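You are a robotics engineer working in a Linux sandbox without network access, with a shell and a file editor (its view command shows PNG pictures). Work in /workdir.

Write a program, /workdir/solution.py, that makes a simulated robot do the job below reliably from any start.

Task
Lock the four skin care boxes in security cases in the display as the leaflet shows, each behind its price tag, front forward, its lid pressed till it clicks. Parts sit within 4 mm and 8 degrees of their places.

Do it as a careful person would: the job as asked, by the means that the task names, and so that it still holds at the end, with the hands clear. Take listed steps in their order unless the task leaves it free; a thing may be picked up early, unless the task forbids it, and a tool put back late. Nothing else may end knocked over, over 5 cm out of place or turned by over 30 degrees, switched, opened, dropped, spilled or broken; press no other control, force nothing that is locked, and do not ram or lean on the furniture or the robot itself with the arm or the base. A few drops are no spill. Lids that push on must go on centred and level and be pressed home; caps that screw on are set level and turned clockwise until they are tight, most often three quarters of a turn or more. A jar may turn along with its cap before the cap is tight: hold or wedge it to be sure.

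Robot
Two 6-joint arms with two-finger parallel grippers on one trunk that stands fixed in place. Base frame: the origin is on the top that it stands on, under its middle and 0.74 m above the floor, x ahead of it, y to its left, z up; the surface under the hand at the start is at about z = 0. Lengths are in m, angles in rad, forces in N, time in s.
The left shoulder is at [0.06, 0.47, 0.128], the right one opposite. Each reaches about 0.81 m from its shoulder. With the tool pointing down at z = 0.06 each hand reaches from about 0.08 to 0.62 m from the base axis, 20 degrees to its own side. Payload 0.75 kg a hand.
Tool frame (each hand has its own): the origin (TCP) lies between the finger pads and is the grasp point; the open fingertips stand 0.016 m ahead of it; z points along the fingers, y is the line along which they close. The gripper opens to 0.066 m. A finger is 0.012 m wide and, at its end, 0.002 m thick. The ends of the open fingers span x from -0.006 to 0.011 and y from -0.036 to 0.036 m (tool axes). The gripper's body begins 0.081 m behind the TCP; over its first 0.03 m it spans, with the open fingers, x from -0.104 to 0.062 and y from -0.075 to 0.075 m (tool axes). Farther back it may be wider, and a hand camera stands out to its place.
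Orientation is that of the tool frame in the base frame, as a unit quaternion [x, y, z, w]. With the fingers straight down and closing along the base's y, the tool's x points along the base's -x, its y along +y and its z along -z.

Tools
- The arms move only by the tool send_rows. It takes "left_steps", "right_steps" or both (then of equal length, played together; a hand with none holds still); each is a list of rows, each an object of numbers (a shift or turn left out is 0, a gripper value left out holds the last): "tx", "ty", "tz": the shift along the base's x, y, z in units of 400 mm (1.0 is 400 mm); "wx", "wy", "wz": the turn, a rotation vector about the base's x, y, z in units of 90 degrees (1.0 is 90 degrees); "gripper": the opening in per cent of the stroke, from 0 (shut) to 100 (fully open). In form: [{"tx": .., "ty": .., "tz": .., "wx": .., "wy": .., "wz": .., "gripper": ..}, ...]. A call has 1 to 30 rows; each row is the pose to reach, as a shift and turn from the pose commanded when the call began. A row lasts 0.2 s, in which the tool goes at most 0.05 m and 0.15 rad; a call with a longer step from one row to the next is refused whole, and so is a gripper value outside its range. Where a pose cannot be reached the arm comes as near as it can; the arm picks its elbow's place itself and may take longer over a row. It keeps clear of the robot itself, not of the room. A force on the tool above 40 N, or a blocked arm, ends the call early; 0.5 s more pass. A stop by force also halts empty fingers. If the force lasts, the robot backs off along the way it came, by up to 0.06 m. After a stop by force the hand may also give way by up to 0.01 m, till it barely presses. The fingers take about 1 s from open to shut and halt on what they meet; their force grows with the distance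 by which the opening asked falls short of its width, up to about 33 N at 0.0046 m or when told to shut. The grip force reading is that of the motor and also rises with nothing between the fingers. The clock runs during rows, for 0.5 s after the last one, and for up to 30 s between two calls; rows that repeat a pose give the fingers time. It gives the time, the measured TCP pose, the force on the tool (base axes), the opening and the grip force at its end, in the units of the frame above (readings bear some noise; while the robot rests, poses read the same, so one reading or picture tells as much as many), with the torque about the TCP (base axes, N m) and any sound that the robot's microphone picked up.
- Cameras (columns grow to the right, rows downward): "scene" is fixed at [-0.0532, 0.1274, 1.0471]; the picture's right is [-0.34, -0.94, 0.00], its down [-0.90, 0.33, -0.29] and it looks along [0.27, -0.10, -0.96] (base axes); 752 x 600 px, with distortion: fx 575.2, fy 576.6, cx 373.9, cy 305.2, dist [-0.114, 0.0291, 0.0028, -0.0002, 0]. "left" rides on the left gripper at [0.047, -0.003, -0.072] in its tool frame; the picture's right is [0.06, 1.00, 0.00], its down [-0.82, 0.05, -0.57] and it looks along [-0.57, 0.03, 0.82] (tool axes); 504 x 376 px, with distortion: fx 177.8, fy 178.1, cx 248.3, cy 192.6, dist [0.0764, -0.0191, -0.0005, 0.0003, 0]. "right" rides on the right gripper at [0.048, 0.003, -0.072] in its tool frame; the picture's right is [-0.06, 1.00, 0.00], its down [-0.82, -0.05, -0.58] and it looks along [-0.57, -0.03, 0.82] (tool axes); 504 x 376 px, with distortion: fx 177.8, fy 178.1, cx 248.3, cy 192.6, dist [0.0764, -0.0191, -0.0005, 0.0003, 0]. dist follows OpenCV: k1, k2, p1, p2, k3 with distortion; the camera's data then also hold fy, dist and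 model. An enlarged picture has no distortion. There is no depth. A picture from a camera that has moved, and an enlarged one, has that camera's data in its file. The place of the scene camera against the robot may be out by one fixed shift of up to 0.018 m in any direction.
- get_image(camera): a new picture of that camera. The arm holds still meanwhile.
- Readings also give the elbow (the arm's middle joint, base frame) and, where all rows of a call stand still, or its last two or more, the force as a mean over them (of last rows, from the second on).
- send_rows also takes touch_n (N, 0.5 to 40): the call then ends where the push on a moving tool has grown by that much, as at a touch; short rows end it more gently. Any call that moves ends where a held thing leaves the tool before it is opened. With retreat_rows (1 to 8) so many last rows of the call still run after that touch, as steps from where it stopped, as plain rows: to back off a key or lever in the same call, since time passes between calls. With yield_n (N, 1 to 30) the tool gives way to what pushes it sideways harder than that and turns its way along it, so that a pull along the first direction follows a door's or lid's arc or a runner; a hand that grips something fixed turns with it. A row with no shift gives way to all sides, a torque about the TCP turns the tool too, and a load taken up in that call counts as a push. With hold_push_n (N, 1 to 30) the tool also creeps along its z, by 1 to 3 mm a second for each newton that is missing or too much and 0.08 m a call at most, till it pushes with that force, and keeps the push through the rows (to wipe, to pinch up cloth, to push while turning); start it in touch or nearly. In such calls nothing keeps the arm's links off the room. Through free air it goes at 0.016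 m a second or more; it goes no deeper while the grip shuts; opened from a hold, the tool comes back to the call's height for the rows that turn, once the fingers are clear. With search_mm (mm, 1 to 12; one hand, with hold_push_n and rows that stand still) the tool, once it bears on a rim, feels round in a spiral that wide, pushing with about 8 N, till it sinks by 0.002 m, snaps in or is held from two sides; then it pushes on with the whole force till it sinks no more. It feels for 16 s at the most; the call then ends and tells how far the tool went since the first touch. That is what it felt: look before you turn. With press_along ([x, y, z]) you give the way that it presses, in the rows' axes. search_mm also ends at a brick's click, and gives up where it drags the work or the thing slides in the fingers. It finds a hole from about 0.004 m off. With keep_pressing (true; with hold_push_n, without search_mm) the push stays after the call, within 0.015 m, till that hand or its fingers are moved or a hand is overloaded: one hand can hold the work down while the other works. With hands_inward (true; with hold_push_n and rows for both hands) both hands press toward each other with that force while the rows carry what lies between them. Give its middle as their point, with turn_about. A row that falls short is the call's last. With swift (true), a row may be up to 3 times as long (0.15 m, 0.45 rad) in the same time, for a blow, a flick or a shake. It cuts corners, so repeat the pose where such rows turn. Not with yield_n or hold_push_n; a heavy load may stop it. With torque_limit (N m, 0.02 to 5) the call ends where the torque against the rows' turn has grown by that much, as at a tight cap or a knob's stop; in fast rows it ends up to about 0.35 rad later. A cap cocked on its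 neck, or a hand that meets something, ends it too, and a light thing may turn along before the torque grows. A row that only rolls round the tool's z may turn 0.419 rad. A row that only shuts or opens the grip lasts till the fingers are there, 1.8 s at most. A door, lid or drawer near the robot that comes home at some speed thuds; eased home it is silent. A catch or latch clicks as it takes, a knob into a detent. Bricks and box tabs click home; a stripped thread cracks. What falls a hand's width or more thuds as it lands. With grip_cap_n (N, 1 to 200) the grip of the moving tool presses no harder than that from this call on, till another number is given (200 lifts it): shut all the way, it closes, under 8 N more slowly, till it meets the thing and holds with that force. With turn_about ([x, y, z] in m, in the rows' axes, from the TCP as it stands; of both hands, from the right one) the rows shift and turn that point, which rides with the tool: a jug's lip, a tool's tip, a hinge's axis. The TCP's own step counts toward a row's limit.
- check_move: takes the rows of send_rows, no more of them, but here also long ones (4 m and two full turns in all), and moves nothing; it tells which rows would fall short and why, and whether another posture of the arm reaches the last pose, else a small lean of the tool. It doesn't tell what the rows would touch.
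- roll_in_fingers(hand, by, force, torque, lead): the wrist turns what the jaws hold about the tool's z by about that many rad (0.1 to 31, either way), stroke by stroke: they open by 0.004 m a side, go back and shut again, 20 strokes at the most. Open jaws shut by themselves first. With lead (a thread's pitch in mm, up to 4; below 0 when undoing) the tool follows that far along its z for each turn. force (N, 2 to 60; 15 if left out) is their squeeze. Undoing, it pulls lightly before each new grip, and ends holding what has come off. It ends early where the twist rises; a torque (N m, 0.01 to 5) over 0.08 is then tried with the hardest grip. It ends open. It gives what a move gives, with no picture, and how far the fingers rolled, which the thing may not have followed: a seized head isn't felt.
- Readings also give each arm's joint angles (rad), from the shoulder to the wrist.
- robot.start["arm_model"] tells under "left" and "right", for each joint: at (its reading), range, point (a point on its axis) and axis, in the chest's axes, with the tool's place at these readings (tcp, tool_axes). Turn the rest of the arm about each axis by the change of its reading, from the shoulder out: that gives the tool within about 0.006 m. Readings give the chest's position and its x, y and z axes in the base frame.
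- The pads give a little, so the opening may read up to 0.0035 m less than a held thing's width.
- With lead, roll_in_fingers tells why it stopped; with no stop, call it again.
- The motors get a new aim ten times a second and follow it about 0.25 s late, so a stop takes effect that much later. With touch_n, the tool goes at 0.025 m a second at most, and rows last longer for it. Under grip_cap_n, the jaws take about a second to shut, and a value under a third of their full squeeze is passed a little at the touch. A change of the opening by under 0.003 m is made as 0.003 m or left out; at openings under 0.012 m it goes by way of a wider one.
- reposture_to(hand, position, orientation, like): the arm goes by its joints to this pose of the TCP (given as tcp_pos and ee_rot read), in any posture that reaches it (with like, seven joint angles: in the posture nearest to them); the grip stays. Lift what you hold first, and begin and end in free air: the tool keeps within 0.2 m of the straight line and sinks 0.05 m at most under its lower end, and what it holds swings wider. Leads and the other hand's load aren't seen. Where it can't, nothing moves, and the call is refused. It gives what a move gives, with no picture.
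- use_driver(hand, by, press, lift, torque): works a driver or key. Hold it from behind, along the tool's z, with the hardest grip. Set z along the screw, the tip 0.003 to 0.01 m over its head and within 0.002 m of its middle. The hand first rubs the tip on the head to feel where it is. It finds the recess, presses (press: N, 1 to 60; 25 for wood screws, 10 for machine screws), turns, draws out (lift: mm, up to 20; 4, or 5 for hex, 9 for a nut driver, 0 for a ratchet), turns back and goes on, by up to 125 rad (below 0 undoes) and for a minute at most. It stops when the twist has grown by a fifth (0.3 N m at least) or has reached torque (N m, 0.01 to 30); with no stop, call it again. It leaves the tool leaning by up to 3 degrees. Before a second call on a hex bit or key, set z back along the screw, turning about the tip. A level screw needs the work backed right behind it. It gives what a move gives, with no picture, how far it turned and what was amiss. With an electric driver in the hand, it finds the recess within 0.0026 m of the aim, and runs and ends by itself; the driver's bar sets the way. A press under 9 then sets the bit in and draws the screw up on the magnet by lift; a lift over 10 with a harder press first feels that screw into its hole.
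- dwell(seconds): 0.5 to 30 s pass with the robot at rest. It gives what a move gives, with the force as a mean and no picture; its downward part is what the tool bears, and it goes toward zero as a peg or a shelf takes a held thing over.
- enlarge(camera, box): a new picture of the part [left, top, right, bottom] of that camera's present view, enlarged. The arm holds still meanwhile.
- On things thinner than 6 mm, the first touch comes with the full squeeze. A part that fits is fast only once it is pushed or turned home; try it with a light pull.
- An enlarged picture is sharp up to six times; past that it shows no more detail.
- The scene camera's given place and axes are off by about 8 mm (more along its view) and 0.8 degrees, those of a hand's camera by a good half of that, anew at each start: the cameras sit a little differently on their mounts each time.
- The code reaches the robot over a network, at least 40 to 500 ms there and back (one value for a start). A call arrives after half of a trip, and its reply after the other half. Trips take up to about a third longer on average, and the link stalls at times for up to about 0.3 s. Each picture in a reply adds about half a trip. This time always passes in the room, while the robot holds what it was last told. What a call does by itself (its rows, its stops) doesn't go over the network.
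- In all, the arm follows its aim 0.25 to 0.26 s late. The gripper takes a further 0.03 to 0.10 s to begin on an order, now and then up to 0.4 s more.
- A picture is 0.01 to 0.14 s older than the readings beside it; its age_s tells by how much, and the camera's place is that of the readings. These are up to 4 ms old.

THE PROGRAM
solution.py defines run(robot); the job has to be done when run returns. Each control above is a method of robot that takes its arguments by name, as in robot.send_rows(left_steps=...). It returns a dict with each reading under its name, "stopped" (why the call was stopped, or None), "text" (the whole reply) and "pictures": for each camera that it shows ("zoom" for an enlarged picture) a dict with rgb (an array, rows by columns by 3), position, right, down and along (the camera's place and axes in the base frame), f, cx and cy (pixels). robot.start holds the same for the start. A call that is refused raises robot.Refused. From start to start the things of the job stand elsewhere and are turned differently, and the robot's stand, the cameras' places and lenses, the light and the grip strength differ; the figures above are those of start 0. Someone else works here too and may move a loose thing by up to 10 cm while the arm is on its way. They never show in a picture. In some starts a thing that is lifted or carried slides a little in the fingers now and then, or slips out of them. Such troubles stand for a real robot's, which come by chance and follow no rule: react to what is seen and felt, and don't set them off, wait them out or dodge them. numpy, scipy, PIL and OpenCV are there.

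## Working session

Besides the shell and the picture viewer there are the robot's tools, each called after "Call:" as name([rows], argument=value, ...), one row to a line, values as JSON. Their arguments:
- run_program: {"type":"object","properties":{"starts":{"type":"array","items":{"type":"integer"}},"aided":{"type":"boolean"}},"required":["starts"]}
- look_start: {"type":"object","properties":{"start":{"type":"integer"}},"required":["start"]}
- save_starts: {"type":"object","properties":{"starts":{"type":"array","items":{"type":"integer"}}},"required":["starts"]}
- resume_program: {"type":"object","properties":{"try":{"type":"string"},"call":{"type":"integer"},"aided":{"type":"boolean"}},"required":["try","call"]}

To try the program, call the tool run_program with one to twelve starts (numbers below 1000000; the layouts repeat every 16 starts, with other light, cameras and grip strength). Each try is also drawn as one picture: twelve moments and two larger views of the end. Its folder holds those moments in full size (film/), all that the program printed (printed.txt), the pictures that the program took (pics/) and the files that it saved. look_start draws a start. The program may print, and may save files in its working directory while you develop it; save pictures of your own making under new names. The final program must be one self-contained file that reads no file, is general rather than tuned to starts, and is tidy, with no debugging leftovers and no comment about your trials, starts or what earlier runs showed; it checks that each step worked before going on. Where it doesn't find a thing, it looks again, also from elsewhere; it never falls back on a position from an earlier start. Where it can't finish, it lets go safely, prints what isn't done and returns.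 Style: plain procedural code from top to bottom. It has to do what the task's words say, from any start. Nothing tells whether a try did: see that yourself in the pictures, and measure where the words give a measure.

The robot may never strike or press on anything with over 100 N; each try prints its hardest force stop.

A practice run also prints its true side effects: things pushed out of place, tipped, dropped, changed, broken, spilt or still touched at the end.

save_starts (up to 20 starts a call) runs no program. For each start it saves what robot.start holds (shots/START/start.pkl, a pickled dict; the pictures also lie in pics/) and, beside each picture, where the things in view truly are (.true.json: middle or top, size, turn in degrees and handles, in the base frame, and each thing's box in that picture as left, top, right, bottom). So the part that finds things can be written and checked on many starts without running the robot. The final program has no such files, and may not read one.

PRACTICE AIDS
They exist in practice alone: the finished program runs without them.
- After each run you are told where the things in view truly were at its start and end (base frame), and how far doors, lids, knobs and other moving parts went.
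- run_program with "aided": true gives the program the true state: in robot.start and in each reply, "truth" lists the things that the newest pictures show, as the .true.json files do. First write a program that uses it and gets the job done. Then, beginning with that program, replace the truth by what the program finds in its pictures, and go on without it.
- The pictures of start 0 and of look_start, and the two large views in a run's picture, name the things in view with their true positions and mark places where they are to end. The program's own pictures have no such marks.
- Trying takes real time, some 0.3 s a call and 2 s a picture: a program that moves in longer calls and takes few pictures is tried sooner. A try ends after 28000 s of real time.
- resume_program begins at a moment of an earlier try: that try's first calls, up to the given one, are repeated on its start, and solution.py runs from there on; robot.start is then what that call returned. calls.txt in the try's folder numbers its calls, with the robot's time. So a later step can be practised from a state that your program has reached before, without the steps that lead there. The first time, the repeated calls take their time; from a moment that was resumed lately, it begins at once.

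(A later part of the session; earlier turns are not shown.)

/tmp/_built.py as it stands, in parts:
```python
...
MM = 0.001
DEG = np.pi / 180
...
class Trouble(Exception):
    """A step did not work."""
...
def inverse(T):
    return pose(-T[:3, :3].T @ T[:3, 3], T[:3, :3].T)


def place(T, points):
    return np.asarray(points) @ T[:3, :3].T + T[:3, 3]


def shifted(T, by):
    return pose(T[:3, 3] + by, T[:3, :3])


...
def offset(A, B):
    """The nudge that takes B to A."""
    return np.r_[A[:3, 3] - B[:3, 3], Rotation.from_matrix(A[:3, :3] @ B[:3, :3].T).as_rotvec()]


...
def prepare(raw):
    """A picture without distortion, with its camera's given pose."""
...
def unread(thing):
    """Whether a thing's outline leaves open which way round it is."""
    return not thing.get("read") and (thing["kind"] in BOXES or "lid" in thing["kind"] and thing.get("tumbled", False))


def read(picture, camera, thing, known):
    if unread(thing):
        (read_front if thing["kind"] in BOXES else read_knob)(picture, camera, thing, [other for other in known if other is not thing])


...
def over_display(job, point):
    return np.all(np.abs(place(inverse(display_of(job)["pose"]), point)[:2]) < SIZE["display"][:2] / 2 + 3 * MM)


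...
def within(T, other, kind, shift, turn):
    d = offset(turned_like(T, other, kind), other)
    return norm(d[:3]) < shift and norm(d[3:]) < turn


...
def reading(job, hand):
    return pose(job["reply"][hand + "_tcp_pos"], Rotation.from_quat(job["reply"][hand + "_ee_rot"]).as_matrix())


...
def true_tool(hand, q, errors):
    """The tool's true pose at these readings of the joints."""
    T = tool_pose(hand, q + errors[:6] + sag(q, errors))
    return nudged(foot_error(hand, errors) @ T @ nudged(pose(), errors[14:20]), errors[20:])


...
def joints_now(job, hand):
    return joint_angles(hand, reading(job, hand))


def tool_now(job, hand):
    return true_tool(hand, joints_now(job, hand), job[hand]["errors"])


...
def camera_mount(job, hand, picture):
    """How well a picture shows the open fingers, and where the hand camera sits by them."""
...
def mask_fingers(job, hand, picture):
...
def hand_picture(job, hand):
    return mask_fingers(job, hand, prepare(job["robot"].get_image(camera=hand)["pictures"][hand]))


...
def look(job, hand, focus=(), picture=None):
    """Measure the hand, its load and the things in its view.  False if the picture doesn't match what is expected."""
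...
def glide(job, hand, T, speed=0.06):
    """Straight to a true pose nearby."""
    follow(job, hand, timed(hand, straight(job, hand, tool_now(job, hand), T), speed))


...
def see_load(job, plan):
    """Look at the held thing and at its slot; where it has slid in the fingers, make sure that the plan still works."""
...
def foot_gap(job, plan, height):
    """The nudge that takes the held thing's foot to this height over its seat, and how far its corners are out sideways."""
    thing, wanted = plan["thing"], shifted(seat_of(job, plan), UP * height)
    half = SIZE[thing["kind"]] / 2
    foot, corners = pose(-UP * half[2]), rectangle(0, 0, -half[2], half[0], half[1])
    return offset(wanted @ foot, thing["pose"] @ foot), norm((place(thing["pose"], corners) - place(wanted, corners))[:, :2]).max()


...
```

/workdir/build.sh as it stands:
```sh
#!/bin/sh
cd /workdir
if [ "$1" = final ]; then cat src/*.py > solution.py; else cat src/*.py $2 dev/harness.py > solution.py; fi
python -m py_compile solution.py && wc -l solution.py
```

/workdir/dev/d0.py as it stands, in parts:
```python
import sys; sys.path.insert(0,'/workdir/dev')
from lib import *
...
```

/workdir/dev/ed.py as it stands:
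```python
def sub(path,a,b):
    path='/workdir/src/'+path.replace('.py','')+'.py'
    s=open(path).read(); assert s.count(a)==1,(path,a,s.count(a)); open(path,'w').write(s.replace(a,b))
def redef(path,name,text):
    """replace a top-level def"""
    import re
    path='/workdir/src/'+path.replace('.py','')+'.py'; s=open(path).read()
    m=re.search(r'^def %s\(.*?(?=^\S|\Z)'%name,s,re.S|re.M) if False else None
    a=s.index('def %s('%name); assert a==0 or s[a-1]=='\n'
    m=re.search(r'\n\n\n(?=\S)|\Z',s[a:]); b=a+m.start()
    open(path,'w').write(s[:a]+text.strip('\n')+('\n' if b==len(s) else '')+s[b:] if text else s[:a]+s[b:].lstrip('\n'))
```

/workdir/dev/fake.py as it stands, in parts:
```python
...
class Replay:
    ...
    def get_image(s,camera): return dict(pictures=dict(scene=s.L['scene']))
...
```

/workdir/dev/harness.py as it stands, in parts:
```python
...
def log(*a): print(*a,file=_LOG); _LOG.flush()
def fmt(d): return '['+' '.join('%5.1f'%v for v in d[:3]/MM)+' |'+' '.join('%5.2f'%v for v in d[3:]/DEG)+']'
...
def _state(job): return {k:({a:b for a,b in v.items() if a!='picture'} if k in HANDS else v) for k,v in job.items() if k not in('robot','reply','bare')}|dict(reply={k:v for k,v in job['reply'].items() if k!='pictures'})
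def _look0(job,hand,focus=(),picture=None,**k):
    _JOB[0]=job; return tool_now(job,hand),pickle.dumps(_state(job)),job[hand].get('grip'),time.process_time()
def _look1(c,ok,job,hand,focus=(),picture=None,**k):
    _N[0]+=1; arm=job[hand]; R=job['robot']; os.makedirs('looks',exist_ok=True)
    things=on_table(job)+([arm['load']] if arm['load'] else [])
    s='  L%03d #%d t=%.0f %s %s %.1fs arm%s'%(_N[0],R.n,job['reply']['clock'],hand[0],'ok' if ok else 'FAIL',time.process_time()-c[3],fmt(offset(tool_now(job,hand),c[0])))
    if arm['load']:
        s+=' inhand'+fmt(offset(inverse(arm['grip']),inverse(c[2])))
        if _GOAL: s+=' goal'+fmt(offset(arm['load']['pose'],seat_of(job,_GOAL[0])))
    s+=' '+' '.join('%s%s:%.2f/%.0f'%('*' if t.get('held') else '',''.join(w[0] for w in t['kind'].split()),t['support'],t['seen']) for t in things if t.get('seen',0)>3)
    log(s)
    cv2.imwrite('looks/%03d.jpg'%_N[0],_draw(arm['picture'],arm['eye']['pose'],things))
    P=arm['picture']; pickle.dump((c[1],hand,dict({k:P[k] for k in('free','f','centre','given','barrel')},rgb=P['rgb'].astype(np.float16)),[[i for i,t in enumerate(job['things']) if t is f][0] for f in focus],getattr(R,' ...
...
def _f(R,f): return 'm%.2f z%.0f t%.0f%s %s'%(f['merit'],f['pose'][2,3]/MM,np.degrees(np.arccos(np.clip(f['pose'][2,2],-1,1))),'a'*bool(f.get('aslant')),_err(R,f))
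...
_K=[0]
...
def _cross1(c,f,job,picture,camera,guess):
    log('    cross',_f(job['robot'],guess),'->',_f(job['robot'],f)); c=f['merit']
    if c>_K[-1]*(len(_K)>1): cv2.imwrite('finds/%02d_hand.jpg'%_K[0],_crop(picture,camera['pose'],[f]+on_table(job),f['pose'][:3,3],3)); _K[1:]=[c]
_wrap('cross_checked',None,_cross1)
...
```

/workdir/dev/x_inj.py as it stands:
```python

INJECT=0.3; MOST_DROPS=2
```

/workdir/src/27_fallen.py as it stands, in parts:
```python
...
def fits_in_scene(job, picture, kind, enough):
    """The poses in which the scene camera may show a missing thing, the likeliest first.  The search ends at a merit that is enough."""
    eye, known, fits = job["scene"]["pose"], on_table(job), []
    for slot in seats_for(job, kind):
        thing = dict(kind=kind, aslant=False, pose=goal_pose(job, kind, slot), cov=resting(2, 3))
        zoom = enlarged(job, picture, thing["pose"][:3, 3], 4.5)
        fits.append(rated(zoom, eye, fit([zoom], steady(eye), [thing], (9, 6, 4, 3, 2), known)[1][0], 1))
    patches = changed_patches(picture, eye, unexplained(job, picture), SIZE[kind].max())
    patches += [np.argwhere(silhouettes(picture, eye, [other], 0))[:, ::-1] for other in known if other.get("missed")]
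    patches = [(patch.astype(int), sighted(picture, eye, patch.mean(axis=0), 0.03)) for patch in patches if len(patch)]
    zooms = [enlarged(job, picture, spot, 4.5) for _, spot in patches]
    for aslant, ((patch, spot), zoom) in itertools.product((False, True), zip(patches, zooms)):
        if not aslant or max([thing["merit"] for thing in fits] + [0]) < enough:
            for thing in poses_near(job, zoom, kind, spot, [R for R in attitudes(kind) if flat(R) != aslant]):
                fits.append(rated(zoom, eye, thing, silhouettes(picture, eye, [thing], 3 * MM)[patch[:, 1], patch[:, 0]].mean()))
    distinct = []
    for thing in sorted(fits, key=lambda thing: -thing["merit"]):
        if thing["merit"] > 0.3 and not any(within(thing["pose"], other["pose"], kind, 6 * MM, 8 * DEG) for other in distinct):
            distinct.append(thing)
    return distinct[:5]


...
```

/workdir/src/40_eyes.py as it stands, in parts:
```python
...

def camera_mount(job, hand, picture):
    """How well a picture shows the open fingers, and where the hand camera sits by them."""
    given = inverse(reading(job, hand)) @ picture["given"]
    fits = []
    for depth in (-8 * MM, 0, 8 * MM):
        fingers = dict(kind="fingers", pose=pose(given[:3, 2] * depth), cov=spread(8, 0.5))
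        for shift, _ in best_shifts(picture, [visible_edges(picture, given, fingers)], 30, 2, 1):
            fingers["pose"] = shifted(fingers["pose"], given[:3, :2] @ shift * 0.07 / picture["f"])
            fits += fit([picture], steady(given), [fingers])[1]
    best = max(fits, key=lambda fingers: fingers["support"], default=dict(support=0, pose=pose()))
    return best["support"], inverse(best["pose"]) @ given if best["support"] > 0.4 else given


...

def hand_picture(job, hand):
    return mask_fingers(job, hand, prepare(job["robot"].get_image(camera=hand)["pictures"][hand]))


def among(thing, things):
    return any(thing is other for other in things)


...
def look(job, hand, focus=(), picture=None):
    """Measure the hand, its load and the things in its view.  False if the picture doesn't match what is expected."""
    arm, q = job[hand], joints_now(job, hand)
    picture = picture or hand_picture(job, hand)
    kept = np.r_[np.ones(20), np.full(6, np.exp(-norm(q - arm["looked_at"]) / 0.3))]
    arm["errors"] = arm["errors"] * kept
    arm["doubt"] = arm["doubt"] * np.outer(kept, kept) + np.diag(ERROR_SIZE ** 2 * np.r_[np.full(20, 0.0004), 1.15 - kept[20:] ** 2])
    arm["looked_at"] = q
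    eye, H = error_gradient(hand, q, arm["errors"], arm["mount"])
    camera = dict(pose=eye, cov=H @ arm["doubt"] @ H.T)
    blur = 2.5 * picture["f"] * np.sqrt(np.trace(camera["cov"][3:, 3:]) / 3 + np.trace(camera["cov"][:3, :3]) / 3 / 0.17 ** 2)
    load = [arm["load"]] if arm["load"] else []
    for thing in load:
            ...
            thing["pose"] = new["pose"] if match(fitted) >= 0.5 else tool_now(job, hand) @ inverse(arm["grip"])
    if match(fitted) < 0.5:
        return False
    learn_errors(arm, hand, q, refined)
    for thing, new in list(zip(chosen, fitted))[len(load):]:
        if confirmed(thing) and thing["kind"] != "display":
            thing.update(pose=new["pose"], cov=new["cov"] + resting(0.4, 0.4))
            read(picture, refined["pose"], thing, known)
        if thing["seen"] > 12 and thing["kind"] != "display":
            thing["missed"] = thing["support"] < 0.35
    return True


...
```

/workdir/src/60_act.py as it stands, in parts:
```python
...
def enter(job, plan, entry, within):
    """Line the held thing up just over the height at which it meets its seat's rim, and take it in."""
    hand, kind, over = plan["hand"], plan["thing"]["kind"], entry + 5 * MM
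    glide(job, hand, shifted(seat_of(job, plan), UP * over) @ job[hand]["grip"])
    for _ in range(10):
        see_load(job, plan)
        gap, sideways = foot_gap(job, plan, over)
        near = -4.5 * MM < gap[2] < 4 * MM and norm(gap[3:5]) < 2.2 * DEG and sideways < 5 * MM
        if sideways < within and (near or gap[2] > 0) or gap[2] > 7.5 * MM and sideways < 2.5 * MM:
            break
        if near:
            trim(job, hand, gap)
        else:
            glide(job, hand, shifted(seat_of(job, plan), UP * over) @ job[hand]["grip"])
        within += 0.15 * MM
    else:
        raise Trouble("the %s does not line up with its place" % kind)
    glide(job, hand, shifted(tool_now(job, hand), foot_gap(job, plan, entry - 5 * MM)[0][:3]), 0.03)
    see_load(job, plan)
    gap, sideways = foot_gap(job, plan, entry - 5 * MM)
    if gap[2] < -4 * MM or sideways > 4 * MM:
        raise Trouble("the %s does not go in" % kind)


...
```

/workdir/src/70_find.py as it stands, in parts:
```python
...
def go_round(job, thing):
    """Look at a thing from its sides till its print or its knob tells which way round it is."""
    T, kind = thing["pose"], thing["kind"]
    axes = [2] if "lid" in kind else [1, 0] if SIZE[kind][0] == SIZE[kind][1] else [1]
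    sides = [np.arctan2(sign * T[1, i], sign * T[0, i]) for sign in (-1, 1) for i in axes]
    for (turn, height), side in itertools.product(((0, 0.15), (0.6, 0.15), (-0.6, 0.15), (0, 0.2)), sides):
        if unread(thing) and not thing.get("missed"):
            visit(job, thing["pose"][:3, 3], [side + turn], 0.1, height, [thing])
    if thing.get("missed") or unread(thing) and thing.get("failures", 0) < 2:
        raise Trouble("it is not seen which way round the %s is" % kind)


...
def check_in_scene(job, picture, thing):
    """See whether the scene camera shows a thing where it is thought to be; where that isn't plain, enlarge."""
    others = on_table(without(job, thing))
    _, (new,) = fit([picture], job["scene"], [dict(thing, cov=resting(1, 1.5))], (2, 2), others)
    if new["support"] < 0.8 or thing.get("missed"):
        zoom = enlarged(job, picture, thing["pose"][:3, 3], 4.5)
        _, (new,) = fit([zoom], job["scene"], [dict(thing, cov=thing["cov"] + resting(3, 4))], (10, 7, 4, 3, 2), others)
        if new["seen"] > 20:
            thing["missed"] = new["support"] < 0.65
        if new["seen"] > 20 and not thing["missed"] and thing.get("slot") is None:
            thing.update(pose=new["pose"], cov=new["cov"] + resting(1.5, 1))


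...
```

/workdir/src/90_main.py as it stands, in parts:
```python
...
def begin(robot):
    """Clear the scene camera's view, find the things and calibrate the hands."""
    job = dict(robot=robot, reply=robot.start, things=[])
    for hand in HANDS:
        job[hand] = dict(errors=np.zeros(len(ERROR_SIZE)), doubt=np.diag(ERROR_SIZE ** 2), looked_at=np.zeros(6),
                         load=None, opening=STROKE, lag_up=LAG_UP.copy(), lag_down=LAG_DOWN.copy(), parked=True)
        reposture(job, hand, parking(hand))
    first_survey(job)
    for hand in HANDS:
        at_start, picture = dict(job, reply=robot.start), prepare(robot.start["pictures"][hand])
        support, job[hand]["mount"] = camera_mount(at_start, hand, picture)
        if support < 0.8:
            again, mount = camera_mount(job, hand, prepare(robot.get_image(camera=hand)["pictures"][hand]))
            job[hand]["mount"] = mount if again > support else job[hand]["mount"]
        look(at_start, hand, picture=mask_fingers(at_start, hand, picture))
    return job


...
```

```bash
cd /workdir && cat > /tmp/e5.py <<'EOF'
import sys; sys.path.insert(0,'/workdir/dev')
from ed import *
redef('40_eyes','hand_picture','''def hand_picture(job, hand):
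    """A hand camera's picture.  The arm settles after a move, so its reading is renewed from the camera's place."""
    picture = prepare(job["robot"].get_image(camera=hand)["pictures"][hand])
    T = picture["given"] @ inverse(job[hand]["given_mount"])
    job["reply"] = {**job["reply"], hand + "_tcp_pos": T[:3, 3], hand + "_ee_rot": Rotation.from_matrix(T[:3, :3]).as_quat()}
    return picture
''')
sub('40_eyes','''    arm, q = job[hand], joints_now(job, hand)
    picture = picture or hand_picture(job, hand)
''','''    picture = mask_fingers(job, hand, picture or hand_picture(job, hand))
    arm, q = job[hand], joints_now(job, hand)
''')
sub('40_eyes','''        if thing["seen"] > 12 and thing["kind"] != "display":
            thing["missed"] = thing["support"] < 0.35
''','''            thing["missed"] = False
        elif thing["seen"] > 18 and thing["support"] < 0.2 and thing["kind"] != "display" and thing.get("slot") is None:
            thing["missed"] = True
''')
sub('40_eyes','''def camera_mount(job, hand, picture):
    """How well a picture shows the open fingers, and where the hand camera sits by them."""
    given = inverse(reading(job, hand)) @ picture["given"]
''','''def camera_mount(picture, given):
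    """How well a picture shows the open fingers, and where the hand camera sits by them."""
''')
sub('90_main','''        support, job[hand]["mount"] = camera_mount(at_start, hand, picture)
        if support < 0.8:
            again, mount = camera_mount(job, hand, prepare(robot.get_image(camera=hand)["pictures"][hand]))
            job[hand]["mount"] = mount if again > support else job[hand]["mount"]
        look(at_start, hand, picture=mask_fingers(at_start, hand, picture))
''','''        given = job[hand]["given_mount"] = inverse(reading(at_start, hand)) @ picture["given"]
        mounts = [camera_mount(picture, given)]
        if mounts[0][0] < 0.8:
            mounts.append(camera_mount(hand_picture(job, hand), given))
        job[hand]["mount"] = max(mounts, key=lambda mount: mount[0])[1]
        look(at_start, hand, picture=picture)
''')
sub('60_act','''    glide(job, hand, shifted(tool_now(job, hand), foot_gap(job, plan, entry - 5 * MM)[0][:3]), 0.03)
    see_load(job, plan)
    gap, sideways = foot_gap(job, plan, entry - 5 * MM)
    if gap[2] < -4 * MM or sideways > 4 * MM:
        raise Trouble("the %s does not go in" % kind)
''','''    for _ in range(2):
        glide(job, hand, shifted(tool_now(job, hand), foot_gap(job, plan, entry - 5 * MM)[0][:3]), 0.03)
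        see_load(job, plan)
        gap, sideways = foot_gap(job, plan, entry - 5 * MM)
        if gap[2] > -4 * MM and sideways < 4 * MM:
            return
    raise Trouble("the %s does not go in" % kind)
''')
sub('70_find','''            thing["missed"] = new["support"] < 0.65
''','''            thing["missed"] = new["support"] < (0.45 if over_display(job, thing["pose"][:3, 3]) else 0.65)
''')
sub('70_find','''    if thing.get("missed") or unread(thing) and''','''    if thing.get("missed") or unread(thing) and''')
sub('27_fallen','''    distinct = []
    for thing in sorted(fits, key=lambda thing: -thing["merit"]):
        if thing["merit"] > 0.3 and not any(within(thing["pose"], other["pose"], kind, 6 * MM, 8 * DEG) for other in distinct):
            distinct.append(thing)
    return distinct[:5]
''','''    distinct = []
    for thing in sorted(fits, key=lambda thing: -thing["merit"] - 0.15 * (not thing["aslant"])):
        if thing["merit"] > 0.3 and not any(within(thing["pose"], other["pose"], kind, 6 * MM, 8 * DEG) for other in distinct):
            distinct.append(thing)
    return sorted(distinct[:6], key=lambda thing: -thing["merit"])
''')
EOF
python /tmp/e5.py; sed -i 's/INJECT=0.3; MOST_DROPS=2/INJECT=0.17; MOST_DROPS=2/' dev/x_inj.py
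python - <<'EOF'
s=open('/workdir/dev/harness.py').read()
s=s.replace("return tool_now(job,hand),pickle.dumps(_state(job)),","return job[hand]['errors'],pickle.dumps(_state(job)),").replace("fmt(offset(tool_now(job,hand),c[0]))","fmt(offset(tool_now(job,hand),true_tool(hand,joints_now(job,hand),c[0])))")
s=s.replace("if c>_K[-1]*(len(_K)>1)","if c>_K[-1]*(len(_K)>1)").replace("    log('    cross',_f(job['robot'],guess),'->',_f(job['robot'],f)); c=f['merit']","    c=f['merit']; log('    cross',_f(job['robot'],guess),'->',_f(job['robot'],f))")
open('/workdir/dev/harness.py','w').write(s)
EOF
cat > dev/lg.sh <<'EOF'
#!/bin/sh
# compact log: events, and the look before each trouble
for r in /workdir/runs/$1; do echo "== $(basename $r)"
awk -v W=${W:-150} -v ALL=${ALL:-0} '/^  L[0-9]/{last=$0; next} /^PICK/{pick=$0; if(ALL||/DETOUR/){print substr($0,1,W); pick=""}; next} /TROUBLE|SLID|INJECT/{if(pick!=""){print substr(pick,1,W); pick=""}} /TROUBLE.*injected/{next} /STOPPED injected/{next} /TROUBLE|SLID/{if(last!=""){gsub(/  +/," ",last); sub(/arm\[[^]]*\]/,"",last); print substr(last,1,W+30)}; last=""} /gripped|PUT slot|heard: snap|PRESS|    cross|^VISIT/{if(!ALL)next} /^(SURVEY|FIRST)/{s=$1" "$2" "$3; for(i=4;i<=NF;i++) if($i~/[!~\[\]\x27]/) s=s" "$i; if(ALL||s~/[!~\x27]/||$1=="SURVEY")print s; next} {print substr($0,1,W)}' $r/log.txt; done
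EOF
./build.sh dev dev/x_inj.py
```

```text
2096 solution.py
```

Call:
run_program(starts=[33,34,35,36,37,38,39,40], aided=true)

```text
start 33: the program ran to its end; ended at 671 s after 494 calls; force stops 0; side effects: none; picture: runs/019_start33/film.png
truly, at the start (base frame, m): tall security case middle [0.339, 0.383, 0.043], turned 133.0 degrees; serum box middle [0.115, -0.245, 0.049], turned -80.0 degrees; wide security case middle [0.407, 0.199, 0.025], turned -114.0 degrees; night cream box middle [0.299, -0.35, 0.031], turned -92.0 degrees; wide security case middle [0.328, -0.074, 0.025], turned -75.0 degrees; day cream box middle [0.33, 0.059, 0.031], turned -172.0 degrees; tall security case middle [0.223, -0.211, 0.043], turned -120.0 degrees; sun fluid box middle [0.395, 0.309, 0.049], turned -42.0 degrees; tall lock lid middle [0.302, 0.136, 0.017], turned -81.0 degrees; wide lock lid middle [0.117, 0.225, 0.017], turned -99.0 degrees; wide lock lid middle [0.077, -0.326, 0.017], turned -71.0 degrees; tall lock lid middle [0.279, -0.44, 0.017], turned 43.0 degrees; security case leaflet middle [0.537, -0.127, 0.133], turned -71.0 degrees
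truly, at the end (base frame, m): tall security case middle [0.214, 0.126, 0.051], turned 90.0 degrees; serum box middle [0.214, 0.125, 0.061], turned -90.0 degrees; wide security case middle [0.215, 0.054, 0.033], turned 90.0 degrees; night cream box middle [0.216, 0.053, 0.043], turned -90.0 degrees; wide security case middle [0.216, -0.033, 0.033], turned -90.0 degrees; day cream box middle [0.217, -0.033, 0.043], turned -90.0 degrees; tall security case middle [0.215, -0.107, 0.051], turned 1.0 degrees; sun fluid box middle [0.216, -0.107, 0.061], turned -89.0 degrees; tall lock lid middle [0.214, 0.126, 0.103], turned 0.0 degrees; wide lock lid middle [0.215, 0.054, 0.067], turned 90.0 degrees; wide lock lid middle [0.077, -0.326, 0.017], turned -71.0 degrees; tall lock lid middle [0.215, -0.107, 0.103], turned 91.0 degrees; shelf divider middle [0.285, -0.85, 0.037], turned -90.0 degrees; shelf divider middle [0.285, -0.892, 0.037], turned -90.0 degrees; shelf divider middle [0.285, -0.934, 0.037], turned -90.0 degrees; shelf ticket middle [0.21, -1.022, 0.03], turned -90.0 degrees
Not done: the wide lid is not in its place behind the day cream tag.
9 troubles ['the right arm fell short: out of reach', 'the right arm fell short: out of reach', 'the right arm fell short: out of reach', 'the tall lid does not go in']

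start 34: the program ran to its end; ended at 859 s after 677 calls; force stops 0; side effects: none; picture: runs/019_start34/film.png
truly, at the start (base frame, m): tall security case middle [0.372, 0.374, 0.043], turned -52.0 degrees; serum box middle [0.262, -0.201, 0.049], turned 58.0 degrees; wide security case middle [0.394, 0.216, 0.025], turned 42.0 degrees; night cream box middle [0.383, -0.353, 0.031], turned -91.0 degrees; wide security case middle [0.372, -0.015, 0.025], turned -104.0 degrees; day cream box middle [0.379, 0.098, 0.031], turned -82.0 degrees; tall security case middle [0.343, -0.216, 0.043], turned -109.0 degrees; sun fluid box middle [0.419, 0.301, 0.049], turned -85.0 degrees; tall lock lid middle [0.142, 0.16, 0.017], turned 119.0 degrees; wide lock lid middle [0.224, 0.351, 0.017], turned -125.0 degrees; wide lock lid middle [0.297, -0.328, 0.017], turned -121.0 degrees; tall lock lid middle [0.297, -0.433, 0.017], turned -86.0 degrees; security case leaflet middle [0.621, 0.089, 0.133], turned -100.0 degrees
truly, at the end (base frame, m): tall security case middle [0.266, 0.127, 0.051], turned 90.0 degrees; serum box middle [0.266, 0.126, 0.061], turned -90.0 degrees; wide security case middle [0.266, 0.054, 0.033], turned 90.0 degrees; wide security case middle [0.266, -0.035, 0.033], turned -90.0 degrees; tall security case middle [0.265, -0.107, 0.051], turned 0.0 degrees; sun fluid box middle [0.264, -0.108, 0.061], turned -90.0 degrees; tall lock lid middle [0.266, 0.127, 0.103], turned 0.0 degrees; wide lock lid middle [0.266, 0.054, 0.067], turned -90.0 degrees; wide lock lid middle [0.266, -0.035, 0.067], turned 89.0 degrees; tall lock lid middle [0.265, -0.107, 0.103], turned -90.0 degrees; shelf divider middle [0.335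, -0.85, 0.037], turned -90.0 degrees; shelf divider middle [0.335, -0.892, 0.037], turned -90.0 degrees; shelf divider middle [0.335, -0.934, 0.037], turned -90.0 degrees; shelf ticket middle [0.26, -1.022, 0.03], turned -90.0 degrees
All four boxes are locked in their cases.
10 troubles ['the left arm fell short: stopped in row 6 (left hand): the h', 'the left arm fell short: injected: the held thing left the t', 'the wide lid does not line up with its place', 'the wide lid does not go in']

start 35: the program ran to its end; ended at 1493 s after 799 calls; force stops 0; side effects: none; picture: runs/019_start35/film.png
truly, at the start (base frame, m): tall security case middle [0.382, 0.409, 0.043], turned -82.0 degrees; serum box middle [0.158, -0.129, 0.049], turned -108.0 degrees; wide security case middle [0.369, 0.293, 0.025], turned 111.0 degrees; night cream box middle [0.45, -0.223, 0.031], turned -44.0 degrees; wide security case middle [0.365, -0.004, 0.025], turned -28.0 degrees; day cream box middle [0.402, 0.184, 0.031], turned -128.0 degrees; tall security case middle [0.232, -0.199, 0.043], turned -113.0 degrees; sun fluid box middle [0.395, 0.477, 0.049], turned -102.0 degrees; tall lock lid middle [0.168, 0.185, 0.017], turned -76.0 degrees; wide lock lid middle [0.22, 0.42, 0.017], turned -75.0 degrees; wide lock lid middle [0.14, -0.279, 0.017], turned -102.0 degrees; tall lock lid middle [0.283, -0.363, 0.017], turned -80.0 degrees; security case leaflet middle [0.584, 0.141, 0.133], turned -88.0 degrees
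truly, at the end (base frame, m): tall security case middle [0.266, 0.177, 0.051], turned 90.0 degrees; serum box middle [0.266, 0.177, 0.061], turned -90.0 degrees; wide security case middle [0.264, 0.104, 0.033], turned 90.0 degrees; night cream box middle [0.264, 0.104, 0.043], turned -90.0 degrees; wide security case middle [0.265, 0.016, 0.033], turned -90.0 degrees; day cream box middle [0.266, 0.015, 0.043], turned -90.0 degrees; tall security case middle [0.266, -0.057, 0.051], turned 0.0 degrees; sun fluid box middle [0.265, -0.057, 0.061], turned -91.0 degrees; tall lock lid middle [0.266, 0.177, 0.103], turned -90.0 degrees; wide lock lid middle [0.22, 0.42, 0.017], turned -75.0 degrees; wide lock lid middle [0.264, 0.104, 0.067], turned -90.0 degrees; tall lock lid middle [0.266, -0.057, 0.103], turned 0.0 degrees; shelf divider middle [0.335, -0.8, 0.037], turned -90.0 degrees; shelf divider middle [0.335, -0.842, 0.037], turned -90.0 degrees; shelf divider middle [0.335, -0.884, 0.037], turned -90.0 degrees; shelf ticket middle [0.26, -0.972, 0.03], turned -90.0 degrees
Not done: the day cream is not in its place behind the day cream tag.
Not done: the wide lid is not in its place behind the day cream tag.
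14 troubles ['the wide case is not seen where it was', 'the left arm fell short: injected: the held thing left the t', 'it is not seen which way round the day cream is', 'the fingers did not close on the day cream']

start 36: the program ran to its end; ended at 604 s after 428 calls; force stops 0; side effects: none; picture: runs/019_start36/film.png
truly, at the start (base frame, m): tall security case middle [0.468, 0.249, 0.043], turned -58.0 degrees; serum box middle [0.181, -0.131, 0.049], turned -88.0 degrees; wide security case middle [0.373, 0.218, 0.025], turned -86.0 degrees; night cream box middle [0.336, -0.33, 0.031], turned -67.0 degrees; wide security case middle [0.378, -0.079, 0.025], turned 6.0 degrees; day cream box middle [0.369, 0.09, 0.031], turned -98.0 degrees; tall security case middle [0.328, -0.228, 0.043], turned -97.0 degrees; sun fluid box middle [0.314, 0.475, 0.049], turned -92.0 degrees; tall lock lid middle [0.228, 0.274, 0.017], turned -48.0 degrees; wide lock lid middle [0.14, 0.287, 0.017], turned -67.0 degrees; wide lock lid middle [0.138, -0.249, 0.017], turned -55.0 degrees; tall lock lid middle [0.248, -0.335, 0.017], turned 44.0 degrees; security case leaflet middle [0.606, -0.025, 0.133], turned -72.0 degrees
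truly, at the end (base frame, m): tall security case middle [0.266, 0.126, 0.051], turned -180.0 degrees; serum box middle [0.267, 0.127, 0.061], turned -90.0 degrees; wide security case middle [0.371, 0.222, 0.025], turned -84.0 degrees; night cream box middle [0.336, -0.33, 0.031], turned -67.0 degrees; wide security case middle [0.264, -0.035, 0.033], turned 90.0 degrees; day cream box middle [0.265, -0.034, 0.043], turned -90.0 degrees; tall security case middle [0.264, -0.108, 0.051], turned -180.0 degrees; sun fluid box middle [0.264, -0.108, 0.061], turned -90.0 degrees; tall lock lid middle [0.266, 0.126, 0.103], turned 180.0 degrees; wide lock lid middle [0.14, 0.287, 0.017], turned -67.0 degrees; wide lock lid middle [0.264, -0.035, 0.067], turned 90.0 degrees; tall lock lid middle [0.264, -0.108, 0.103], turned -90.0 degrees; shelf divider middle [0.335, -0.85, 0.037], turned -90.0 degrees; shelf divider middle [0.335, -0.892, 0.037], turned -90.0 degrees; shelf divider middle [0.335, -0.934, 0.037], turned -90.0 degrees; shelf ticket middle [0.26, -1.022, 0.03], turned -90.0 degrees
Not done: the wide case is not in its place behind the night cream tag.
Not done: the night cream is not in its place behind the night cream tag.
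Not done: the wide lid is not in its place behind the night cream tag.
12 troubles ['the right arm fell short: injected: the held thing left the ', 'the left arm fell short: injected: the held thing left the t', 'the wide case is not seen where it was', 'the wide case is not seen where it was']

start 37: the program ran to its end; ended at 455 s after 473 calls; force stops 0; side effects: none; picture: runs/019_start37/film.png
truly, at the start (base frame, m): tall security case middle [0.341, 0.385, 0.043], turned -76.0 degrees; serum box middle [0.166, -0.11, 0.049], turned -131.0 degrees; wide security case middle [0.427, 0.28, 0.025], turned -72.0 degrees; night cream box middle [0.441, -0.205, 0.031], turned -96.0 degrees; wide security case middle [0.374, -0.042, 0.025], turned -109.0 degrees; day cream box middle [0.36, 0.188, 0.031], turned 77.0 degrees; tall security case middle [0.432, -0.132, 0.043], turned -75.0 degrees; sun fluid box middle [0.323, 0.481, 0.049], turned -177.0 degrees; tall lock lid middle [0.168, 0.217, 0.017], turned -83.0 degrees; wide lock lid middle [0.218, 0.422, 0.017], turned 176.0 degrees; wide lock lid middle [0.156, -0.243, 0.017], turned -49.0 degrees; tall lock lid middle [0.224, -0.364, 0.017], turned -82.0 degrees; security case leaflet middle [0.58, 0.136, 0.133], turned -92.0 degrees
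truly, at the end (base frame, m): tall security case middle [0.266, 0.178, 0.051], turned -90.0 degrees; serum box middle [0.267, 0.177, 0.061], turned -90.0 degrees; wide security case middle [0.264, 0.105, 0.033], turned 90.0 degrees; night cream box middle [0.264, 0.104, 0.043], turned -90.0 degrees; wide security case middle [0.266, 0.015, 0.033], turned -90.0 degrees; day cream box middle [0.267, 0.015, 0.043], turned -90.0 degrees; tall security case middle [0.266, -0.056, 0.051], turned -90.0 degrees; sun fluid box middle [0.266, -0.057, 0.061], turned -90.0 degrees; tall lock lid middle [0.266, 0.178, 0.103], turned 0.0 degrees; wide lock lid middle [0.264, 0.105, 0.067], turned 90.0 degrees; wide lock lid middle [0.266, 0.015, 0.067], turned -90.0 degrees; tall lock lid middle [0.266, -0.056, 0.103], turned -180.0 degrees; shelf divider middle [0.335, -0.8, 0.037], turned -90.0 degrees; shelf divider middle [0.335, -0.842, 0.037], turned -90.0 degrees; shelf divider middle [0.335, -0.884, 0.037], turned -90.0 degrees; shelf ticket middle [0.26, -0.972, 0.03], turned -90.0 degrees
All four boxes are locked in their cases.
0 troubles []

start 38: the program ran to its end; ended at 591 s after 443 calls; force stops 0; side effects: none; picture: runs/019_start38/film.png
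truly, at the start (base frame, m): tall security case middle [0.348, 0.325, 0.043], turned -100.0 degrees; serum box middle [0.146, -0.17, 0.049], turned -121.0 degrees; wide security case middle [0.432, 0.158, 0.025], turned -111.0 degrees; night cream box middle [0.437, -0.194, 0.031], turned -91.0 degrees; wide security case middle [0.392, 0.02, 0.025], turned -94.0 degrees; day cream box middle [0.353, 0.106, 0.031], turned -102.0 degrees; tall security case middle [0.346, -0.19, 0.043], turned -92.0 degrees; sun fluid box middle [0.244, 0.448, 0.049], turned -14.0 degrees; tall lock lid middle [0.345, 0.188, 0.017], turned -53.0 degrees; wide lock lid middle [0.271, 0.344, 0.017], turned -89.0 degrees; wide lock lid middle [0.234, -0.29, 0.017], turned -115.0 degrees; tall lock lid middle [0.239, -0.409, 0.017], turned -72.0 degrees; security case leaflet middle [0.613, 0.01, 0.133], turned -90.0 degrees
truly, at the end (base frame, m): tall security case middle [0.265, 0.128, 0.051], turned 180.0 degrees; serum box middle [0.265, 0.127, 0.061], turned -90.0 degrees; wide security case middle [0.265, -0.033, 0.033], turned 90.0 degrees; night cream box middle [0.437, -0.194, 0.031], turned -91.0 degrees; wide security case middle [0.141, 0.002, 0.025], turned -135.0 degrees; day cream box middle [0.266, -0.032, 0.043], turned -90.0 degrees; tall security case middle [0.264, -0.107, 0.051], turned -90.0 degrees; sun fluid box middle [0.263, -0.107, 0.061], turned -90.0 degrees; tall lock lid middle [0.265, 0.128, 0.103], turned 180.0 degrees; wide lock lid middle [0.271, 0.344, 0.017], turned -89.0 degrees; wide lock lid middle [0.265, -0.033, 0.067], turned 90.0 degrees; tall lock lid middle [0.264, -0.107, 0.103], turned -90.0 degrees; shelf divider middle [0.335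, -0.85, 0.037], turned -90.0 degrees; shelf divider middle [0.335, -0.892, 0.037], turned -90.0 degrees; shelf divider middle [0.335, -0.934, 0.037], turned -90.0 degrees; shelf ticket middle [0.26, -1.022, 0.03], turned -90.0 degrees
Not done: the wide case is not in its place behind the night cream tag.
Not done: the night cream is not in its place behind the night cream tag.
Not done: the wide lid is not in its place behind the night cream tag.
8 troubles ['the wide case is not seen where it was', 'the wide case is not seen where it was', 'the wide case is not seen where it was', 'the wide case is not seen where it was']

start 39: the program ran to its end; ended at 1131 s after 703 calls; force stops 0; side effects: none; picture: runs/019_start39/film.png
truly, at the start (base frame, m): tall security case middle [0.359, 0.42, 0.043], turned -54.0 degrees; serum box middle [0.171, -0.152, 0.049], turned 128.0 degrees; wide security case middle [0.346, 0.31, 0.025], turned -94.0 degrees; night cream box middle [0.327, -0.279, 0.031], turned -97.0 degrees; wide security case middle [0.361, -0.072, 0.025], turned -119.0 degrees; day cream box middle [0.384, 0.14, 0.031], turned -91.0 degrees; tall security case middle [0.377, -0.178, 0.043], turned -94.0 degrees; sun fluid box middle [0.329, 0.489, 0.049], turned -89.0 degrees; tall lock lid middle [0.125, 0.249, 0.017], turned -94.0 degrees; wide lock lid middle [0.267, 0.389, 0.017], turned -87.0 degrees; wide lock lid middle [0.165, -0.28, 0.017], turned -86.0 degrees; tall lock lid middle [0.42, -0.346, 0.017], turned -81.0 degrees; security case leaflet middle [0.589, 0.034, 0.133], turned -109.0 degrees
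truly, at the end (base frame, m): tall security case middle [0.264, 0.178, 0.051], turned 90.0 degrees; serum box middle [0.171, -0.152, 0.049], turned 128.0 degrees; wide security case middle [0.264, 0.105, 0.033], turned -90.0 degrees; night cream box middle [0.265, 0.105, 0.043], turned -89.0 degrees; wide security case middle [0.265, 0.017, 0.033], turned -90.0 degrees; day cream box middle [0.265, 0.017, 0.043], turned -90.0 degrees; tall security case middle [0.266, -0.056, 0.051], turned 90.0 degrees; sun fluid box middle [0.121, 0.002, 0.017], turned 0.0 degrees; tall lock lid middle [0.125, 0.249, 0.017], turned -94.0 degrees; wide lock lid middle [0.267, 0.389, 0.017], turned -87.0 degrees; wide lock lid middle [0.165, -0.28, 0.017], turned -86.0 degrees; tall lock lid middle [0.42, -0.346, 0.017], turned -81.0 degrees; shelf divider middle [0.335, -0.8, 0.037], turned -90.0 degrees; shelf divider middle [0.335, -0.842, 0.037], turned -90.0 degrees; shelf divider middle [0.335, -0.884, 0.037], turned -90.0 degrees; shelf ticket middle [0.26, -0.972, 0.03], turned -90.0 degrees
CRASH ob, hand, [job[hand]["command"]], opening)
  File "solution.py", line 927, in send
    reply = job["reply"] = job["robot"].send_rows(**{hand + "_steps": rows})
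  File "solution.py", line 1991, in call
    if s.n-s.asked>LIMIT or s.asked>1500: raise RuntimeError('call limit')
RuntimeError: call limit
2 troubles ['the left arm fell short: injected: the held thing left the t', 'the left arm fell short: injected: the held thing left the t']

start 40: the program ran to its end; ended at 1065 s after 748 calls; force stops 0; side effects: safer lid is still touched; picture: runs/019_start40/film.png
truly, at the start (base frame, m): tall security case middle [0.334, 0.414, 0.043], turned -83.0 degrees; serum box middle [0.292, -0.212, 0.049], turned -82.0 degrees; wide security case middle [0.345, 0.315, 0.025], turned -106.0 degrees; night cream box middle [0.416, -0.283, 0.031], turned -86.0 degrees; wide security case middle [0.379, -0.039, 0.025], turned 44.0 degrees; day cream box middle [0.348, 0.09, 0.031], turned -91.0 degrees; tall security case middle [0.417, -0.195, 0.043], turned 154.0 degrees; sun fluid box middle [0.397, 0.465, 0.049], turned 128.0 degrees; tall lock lid middle [0.266, 0.315, 0.017], turned -91.0 degrees; wide lock lid middle [0.144, 0.295, 0.017], turned 66.0 degrees; wide lock lid middle [0.123, -0.157, 0.017], turned -84.0 degrees; tall lock lid middle [0.328, -0.279, 0.017], turned -100.0 degrees; security case leaflet middle [0.594, 0.172, 0.133], turned -71.0 degrees
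truly, at the end (base frame, m): tall security case middle [0.255, 0.176, 0.055], turned -180.0 degrees; serum box middle [0.368, 0.173, 0.017], turned -88.0 degrees; wide security case middle [0.265, 0.105, 0.033], turned 90.0 degrees; night cream box middle [0.265, 0.105, 0.043], turned -90.0 degrees; wide security case middle [0.264, 0.015, 0.033], turned -90.0 degrees; day cream box middle [0.264, 0.014, 0.043], turned -90.0 degrees; tall security case middle [0.265, -0.057, 0.051], turned 0.0 degrees; sun fluid box middle [0.265, -0.058, 0.061], turned -90.0 degrees; tall lock lid middle [0.317, 0.084, 0.29], turned -171.0 degrees; wide lock lid middle [0.265, 0.105, 0.067], turned -90.0 degrees; wide lock lid middle [0.264, 0.015, 0.067], turned 90.0 degrees; tall lock lid middle [0.328, -0.279, 0.017], turned -100.0 degrees; shelf divider middle [0.335, -0.8, 0.037], turned -90.0 degrees; security case leaflet middle [0.594, 0.172, 0.133], turned -71.0 degrees; shelf divider middle [0.335, -0.842, 0.037], turned -90.0 degrees; shelf divider middle [0.335, -0.884, 0.037], turned -90.0 degrees
CRASH , hand, commands + commands[-1:], opening)
  File "solution.py", line 927, in send
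    reply = job["reply"] = job["robot"].send_rows(**{hand + "_steps": rows})
  File "solution.py", line 1991, in call
    if s.n-s.asked>LIMIT or s.asked>1500: raise RuntimeError('call limit')
RuntimeError: call limit
48 troubles ['the left arm fell short: injected: the held thing left the t', 'the serum is not seen where it was set down', 'the serum is not seen where it was set down', 'the right arm fell short: injected: the held thing left the ']
```

```bash
cd /workdir; dev/lg.sh 019_start33 | head -40; dev/lg.sh 019_start38 | head -24
```

```text
== 019_start33
   #284 t=389 send_rows   right hand out of reach, approached as far as the arm can: row 3 (row 3: the arm would meet the robot's body; short by 0.011
PICK #278 t=368 wide lid [ 0.078 -0.327  0.017] right tilt 9 cost 1.4 slot 2 
 L096 #283 t=387 r ok 0.0s  wl:0.89/78
  TROUBLE the right arm fell short: out of reach
SURVEY #294 0.2s []
   #311 t=415 send_rows   right hand out of reach, approached as far as the arm can: row 3 (row 3: the arm would meet the robot's body; short by 0.013
PICK #307 t=401 wide lid [ 0.078 -0.326  0.017] right tilt 9 cost 1.4 slot 2 
 L097 #310 t=413 r ok 0.0s  wl:0.89/81
  TROUBLE the right arm fell short: out of reach
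SURVEY #321 0.2s []
   #366 t=475 send_rows   right hand out of reach, approached as far as the arm can: row 3 (row 3: the arm would meet the robot's body; short by 0.009
PICK #361 t=466 wide lid [ 0.078 -0.326  0.017] right tilt 9 cost 1.4 slot 2 
 L110 #365 t=473 r ok 0.0s  wl:0.92/78
  TROUBLE the right arm fell short: out of reach
SURVEY #376 0.2s []
PICK #377 t=488 tall lid [0.303 0.136 0.017] left tilt -0 cost 0.7 slot 0 
 L120 #398 t=520 l ok 0.2s  inhand[ -0.0 0.0 -0.4 | 0.61 1.13 -0.24] goal[ 2.0 -2.6 14.5 | 0.79 1.72 -0.62] d:0.81/119 s:0.08/7 dc:1.00/17 wl:0.50/20 tl:0.88/35 wl:0.65/24 tc:1.00/
  TROUBLE the tall lid does not go in
   #425 t=564 send_rows   right hand out of reach, approached as far as the arm can: row 3 (row 3: the arm would meet the robot's body; short by 0.011
PICK #420 t=548 wide lid [ 0.079 -0.327  0.017] right tilt 10 cost 1.5 slot 2 
 L129 #424 t=562 r ok 0.0s  wl:0.90/81
  TROUBLE the right arm fell short: out of reach
SURVEY #434 0.2s []
   #439 t=587 send_rows   right hand out of reach, approached as far as the arm can: row 3 (row 3: the arm would meet the robot's body; short by 0.011
PICK #435 t=576 wide lid [ 0.078 -0.327  0.017] right tilt 10 cost 1.5 slot 2 
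 L130 #438 t=585 r ok 0.0s  wl:0.93/78
  TROUBLE the right arm fell short: out of reach
SURVEY #448 0.2s []
   #453 t=610 send_rows   right hand out of reach, approached as far as the arm can: row 3 (row 3: the arm would meet the robot's body; short by 0.013
PICK #449 t=599 wide lid [ 0.078 -0.327  0.017] right tilt 10 cost 1.5 slot 2 
 L131 #452 t=608 r ok 0.0s  wl:0.89/81
  TROUBLE the right arm fell short: out of reach
SURVEY #462 0.2s []
   #467 t=633 send_rows   right hand out of reach, approached as far as the arm can: row 3 (row 3: the arm would meet the robot's body; short by 0.011
PICK #463 t=622 wide lid [ 0.078 -0.327  0.017] right tilt 10 cost 1.5 slot 2 
 L132 #466 t=631 r ok 0.0s  wl:0.91/81
  TROUBLE the right arm fell short: out of reach
SURVEY #476 0.2s []
   #481 t=656 send_rows   right hand out of reach, approached as far as the arm can: row 3 (row 3: the arm would meet the robot's body; short by 0.009
== 019_start38
PICK #9 t=6 wide case [0.393 0.019 0.025] left tilt 0 cost 1.5 slot 2 
 L004 #14 t=21 l ok 0.2s  d:0.55/118 dc:0.69/35 wl:0.88/31 tl:1.00/24 wc:0.83/56 tc:0.59/27 wc:0.00/100
  TROUBLE the wide case is not seen where it was
  FITS1 wide case 1s m0.87 z25 t180 err[1 0 0]/0 | m0.85 z25 t0 err[ 1 -1  0]/0 | m0.56 z25 t180 err[-18  10   0]/0
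  FOUND wide case [ 0.354 -0.071  0.025] m0.87 z25 t180 err[1 0 0]/0 slot None
SURVEY #25 1.5s wc~(354,-71,25) []
PICK #25 t=32 wide case [ 0.354 -0.071  0.025] left tilt -54 cost 16.7 DETOUR [0.14  0.    0.032] 
 L007 #32 t=46 l FAIL 0.3s  d:0.50/109 s:0.86/6 nc:0.88/15 tl:0.35/14 wl:0.16/14 tc:0.51/18 wc:0.13/123
  TROUBLE the wide case is not seen where it was
SURVEY #38 0.1s wc~(354,-71,26) []
PICK #38 t=59 wide case [ 0.354 -0.071  0.026] left tilt -54 cost 16.8 DETOUR [0.14  0.    0.032] 
 L009 #43 t=71 l FAIL 0.3s  d:0.49/111 s:0.98/6 nc:0.77/17 tl:0.35/14 wl:0.19/13 tc:0.51/18 wc:0.16/112
  TROUBLE the wide case is not seen where it was
SURVEY #49 0.2s wc~(354,-71,26) []
PICK #49 t=84 wide case [ 0.354 -0.071  0.026] left tilt -54 cost 16.8 DETOUR [0.14  0.    0.032] 
 L011 #54 t=95 l FAIL 0.3s  d:0.50/113 s:0.78/7 nc:0.83/20 tl:0.33/14 wl:0.23/12 tc:0.51/18 wc:0.16/113
  TROUBLE the wide case is not seen where it was
SURVEY #60 0.2s wc~(354,-71,26) []
SURVEY #98 0.1s wc~(354,-71,25) []
PICK #121 t=191 wide case [ 0.355 -0.069  0.025] right tilt 9 cost 13.1 DETOUR [0.14  0.    0.025] 
 L037 #128 t=202 r ok 0.2s  d:0.49/122 dc:0.76/32 tl:1.00/4 wc:1.00/6 wc:1.00/59
  SLID 0.6s [  1.3   0.2  -0.2 |-0.26  0.09  0.23]
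PICK #135 t=214 wide case [0.139 0.001 0.025] left tilt -45 cost 16.6 DETOUR [0.06  0.14  0.032] 
```

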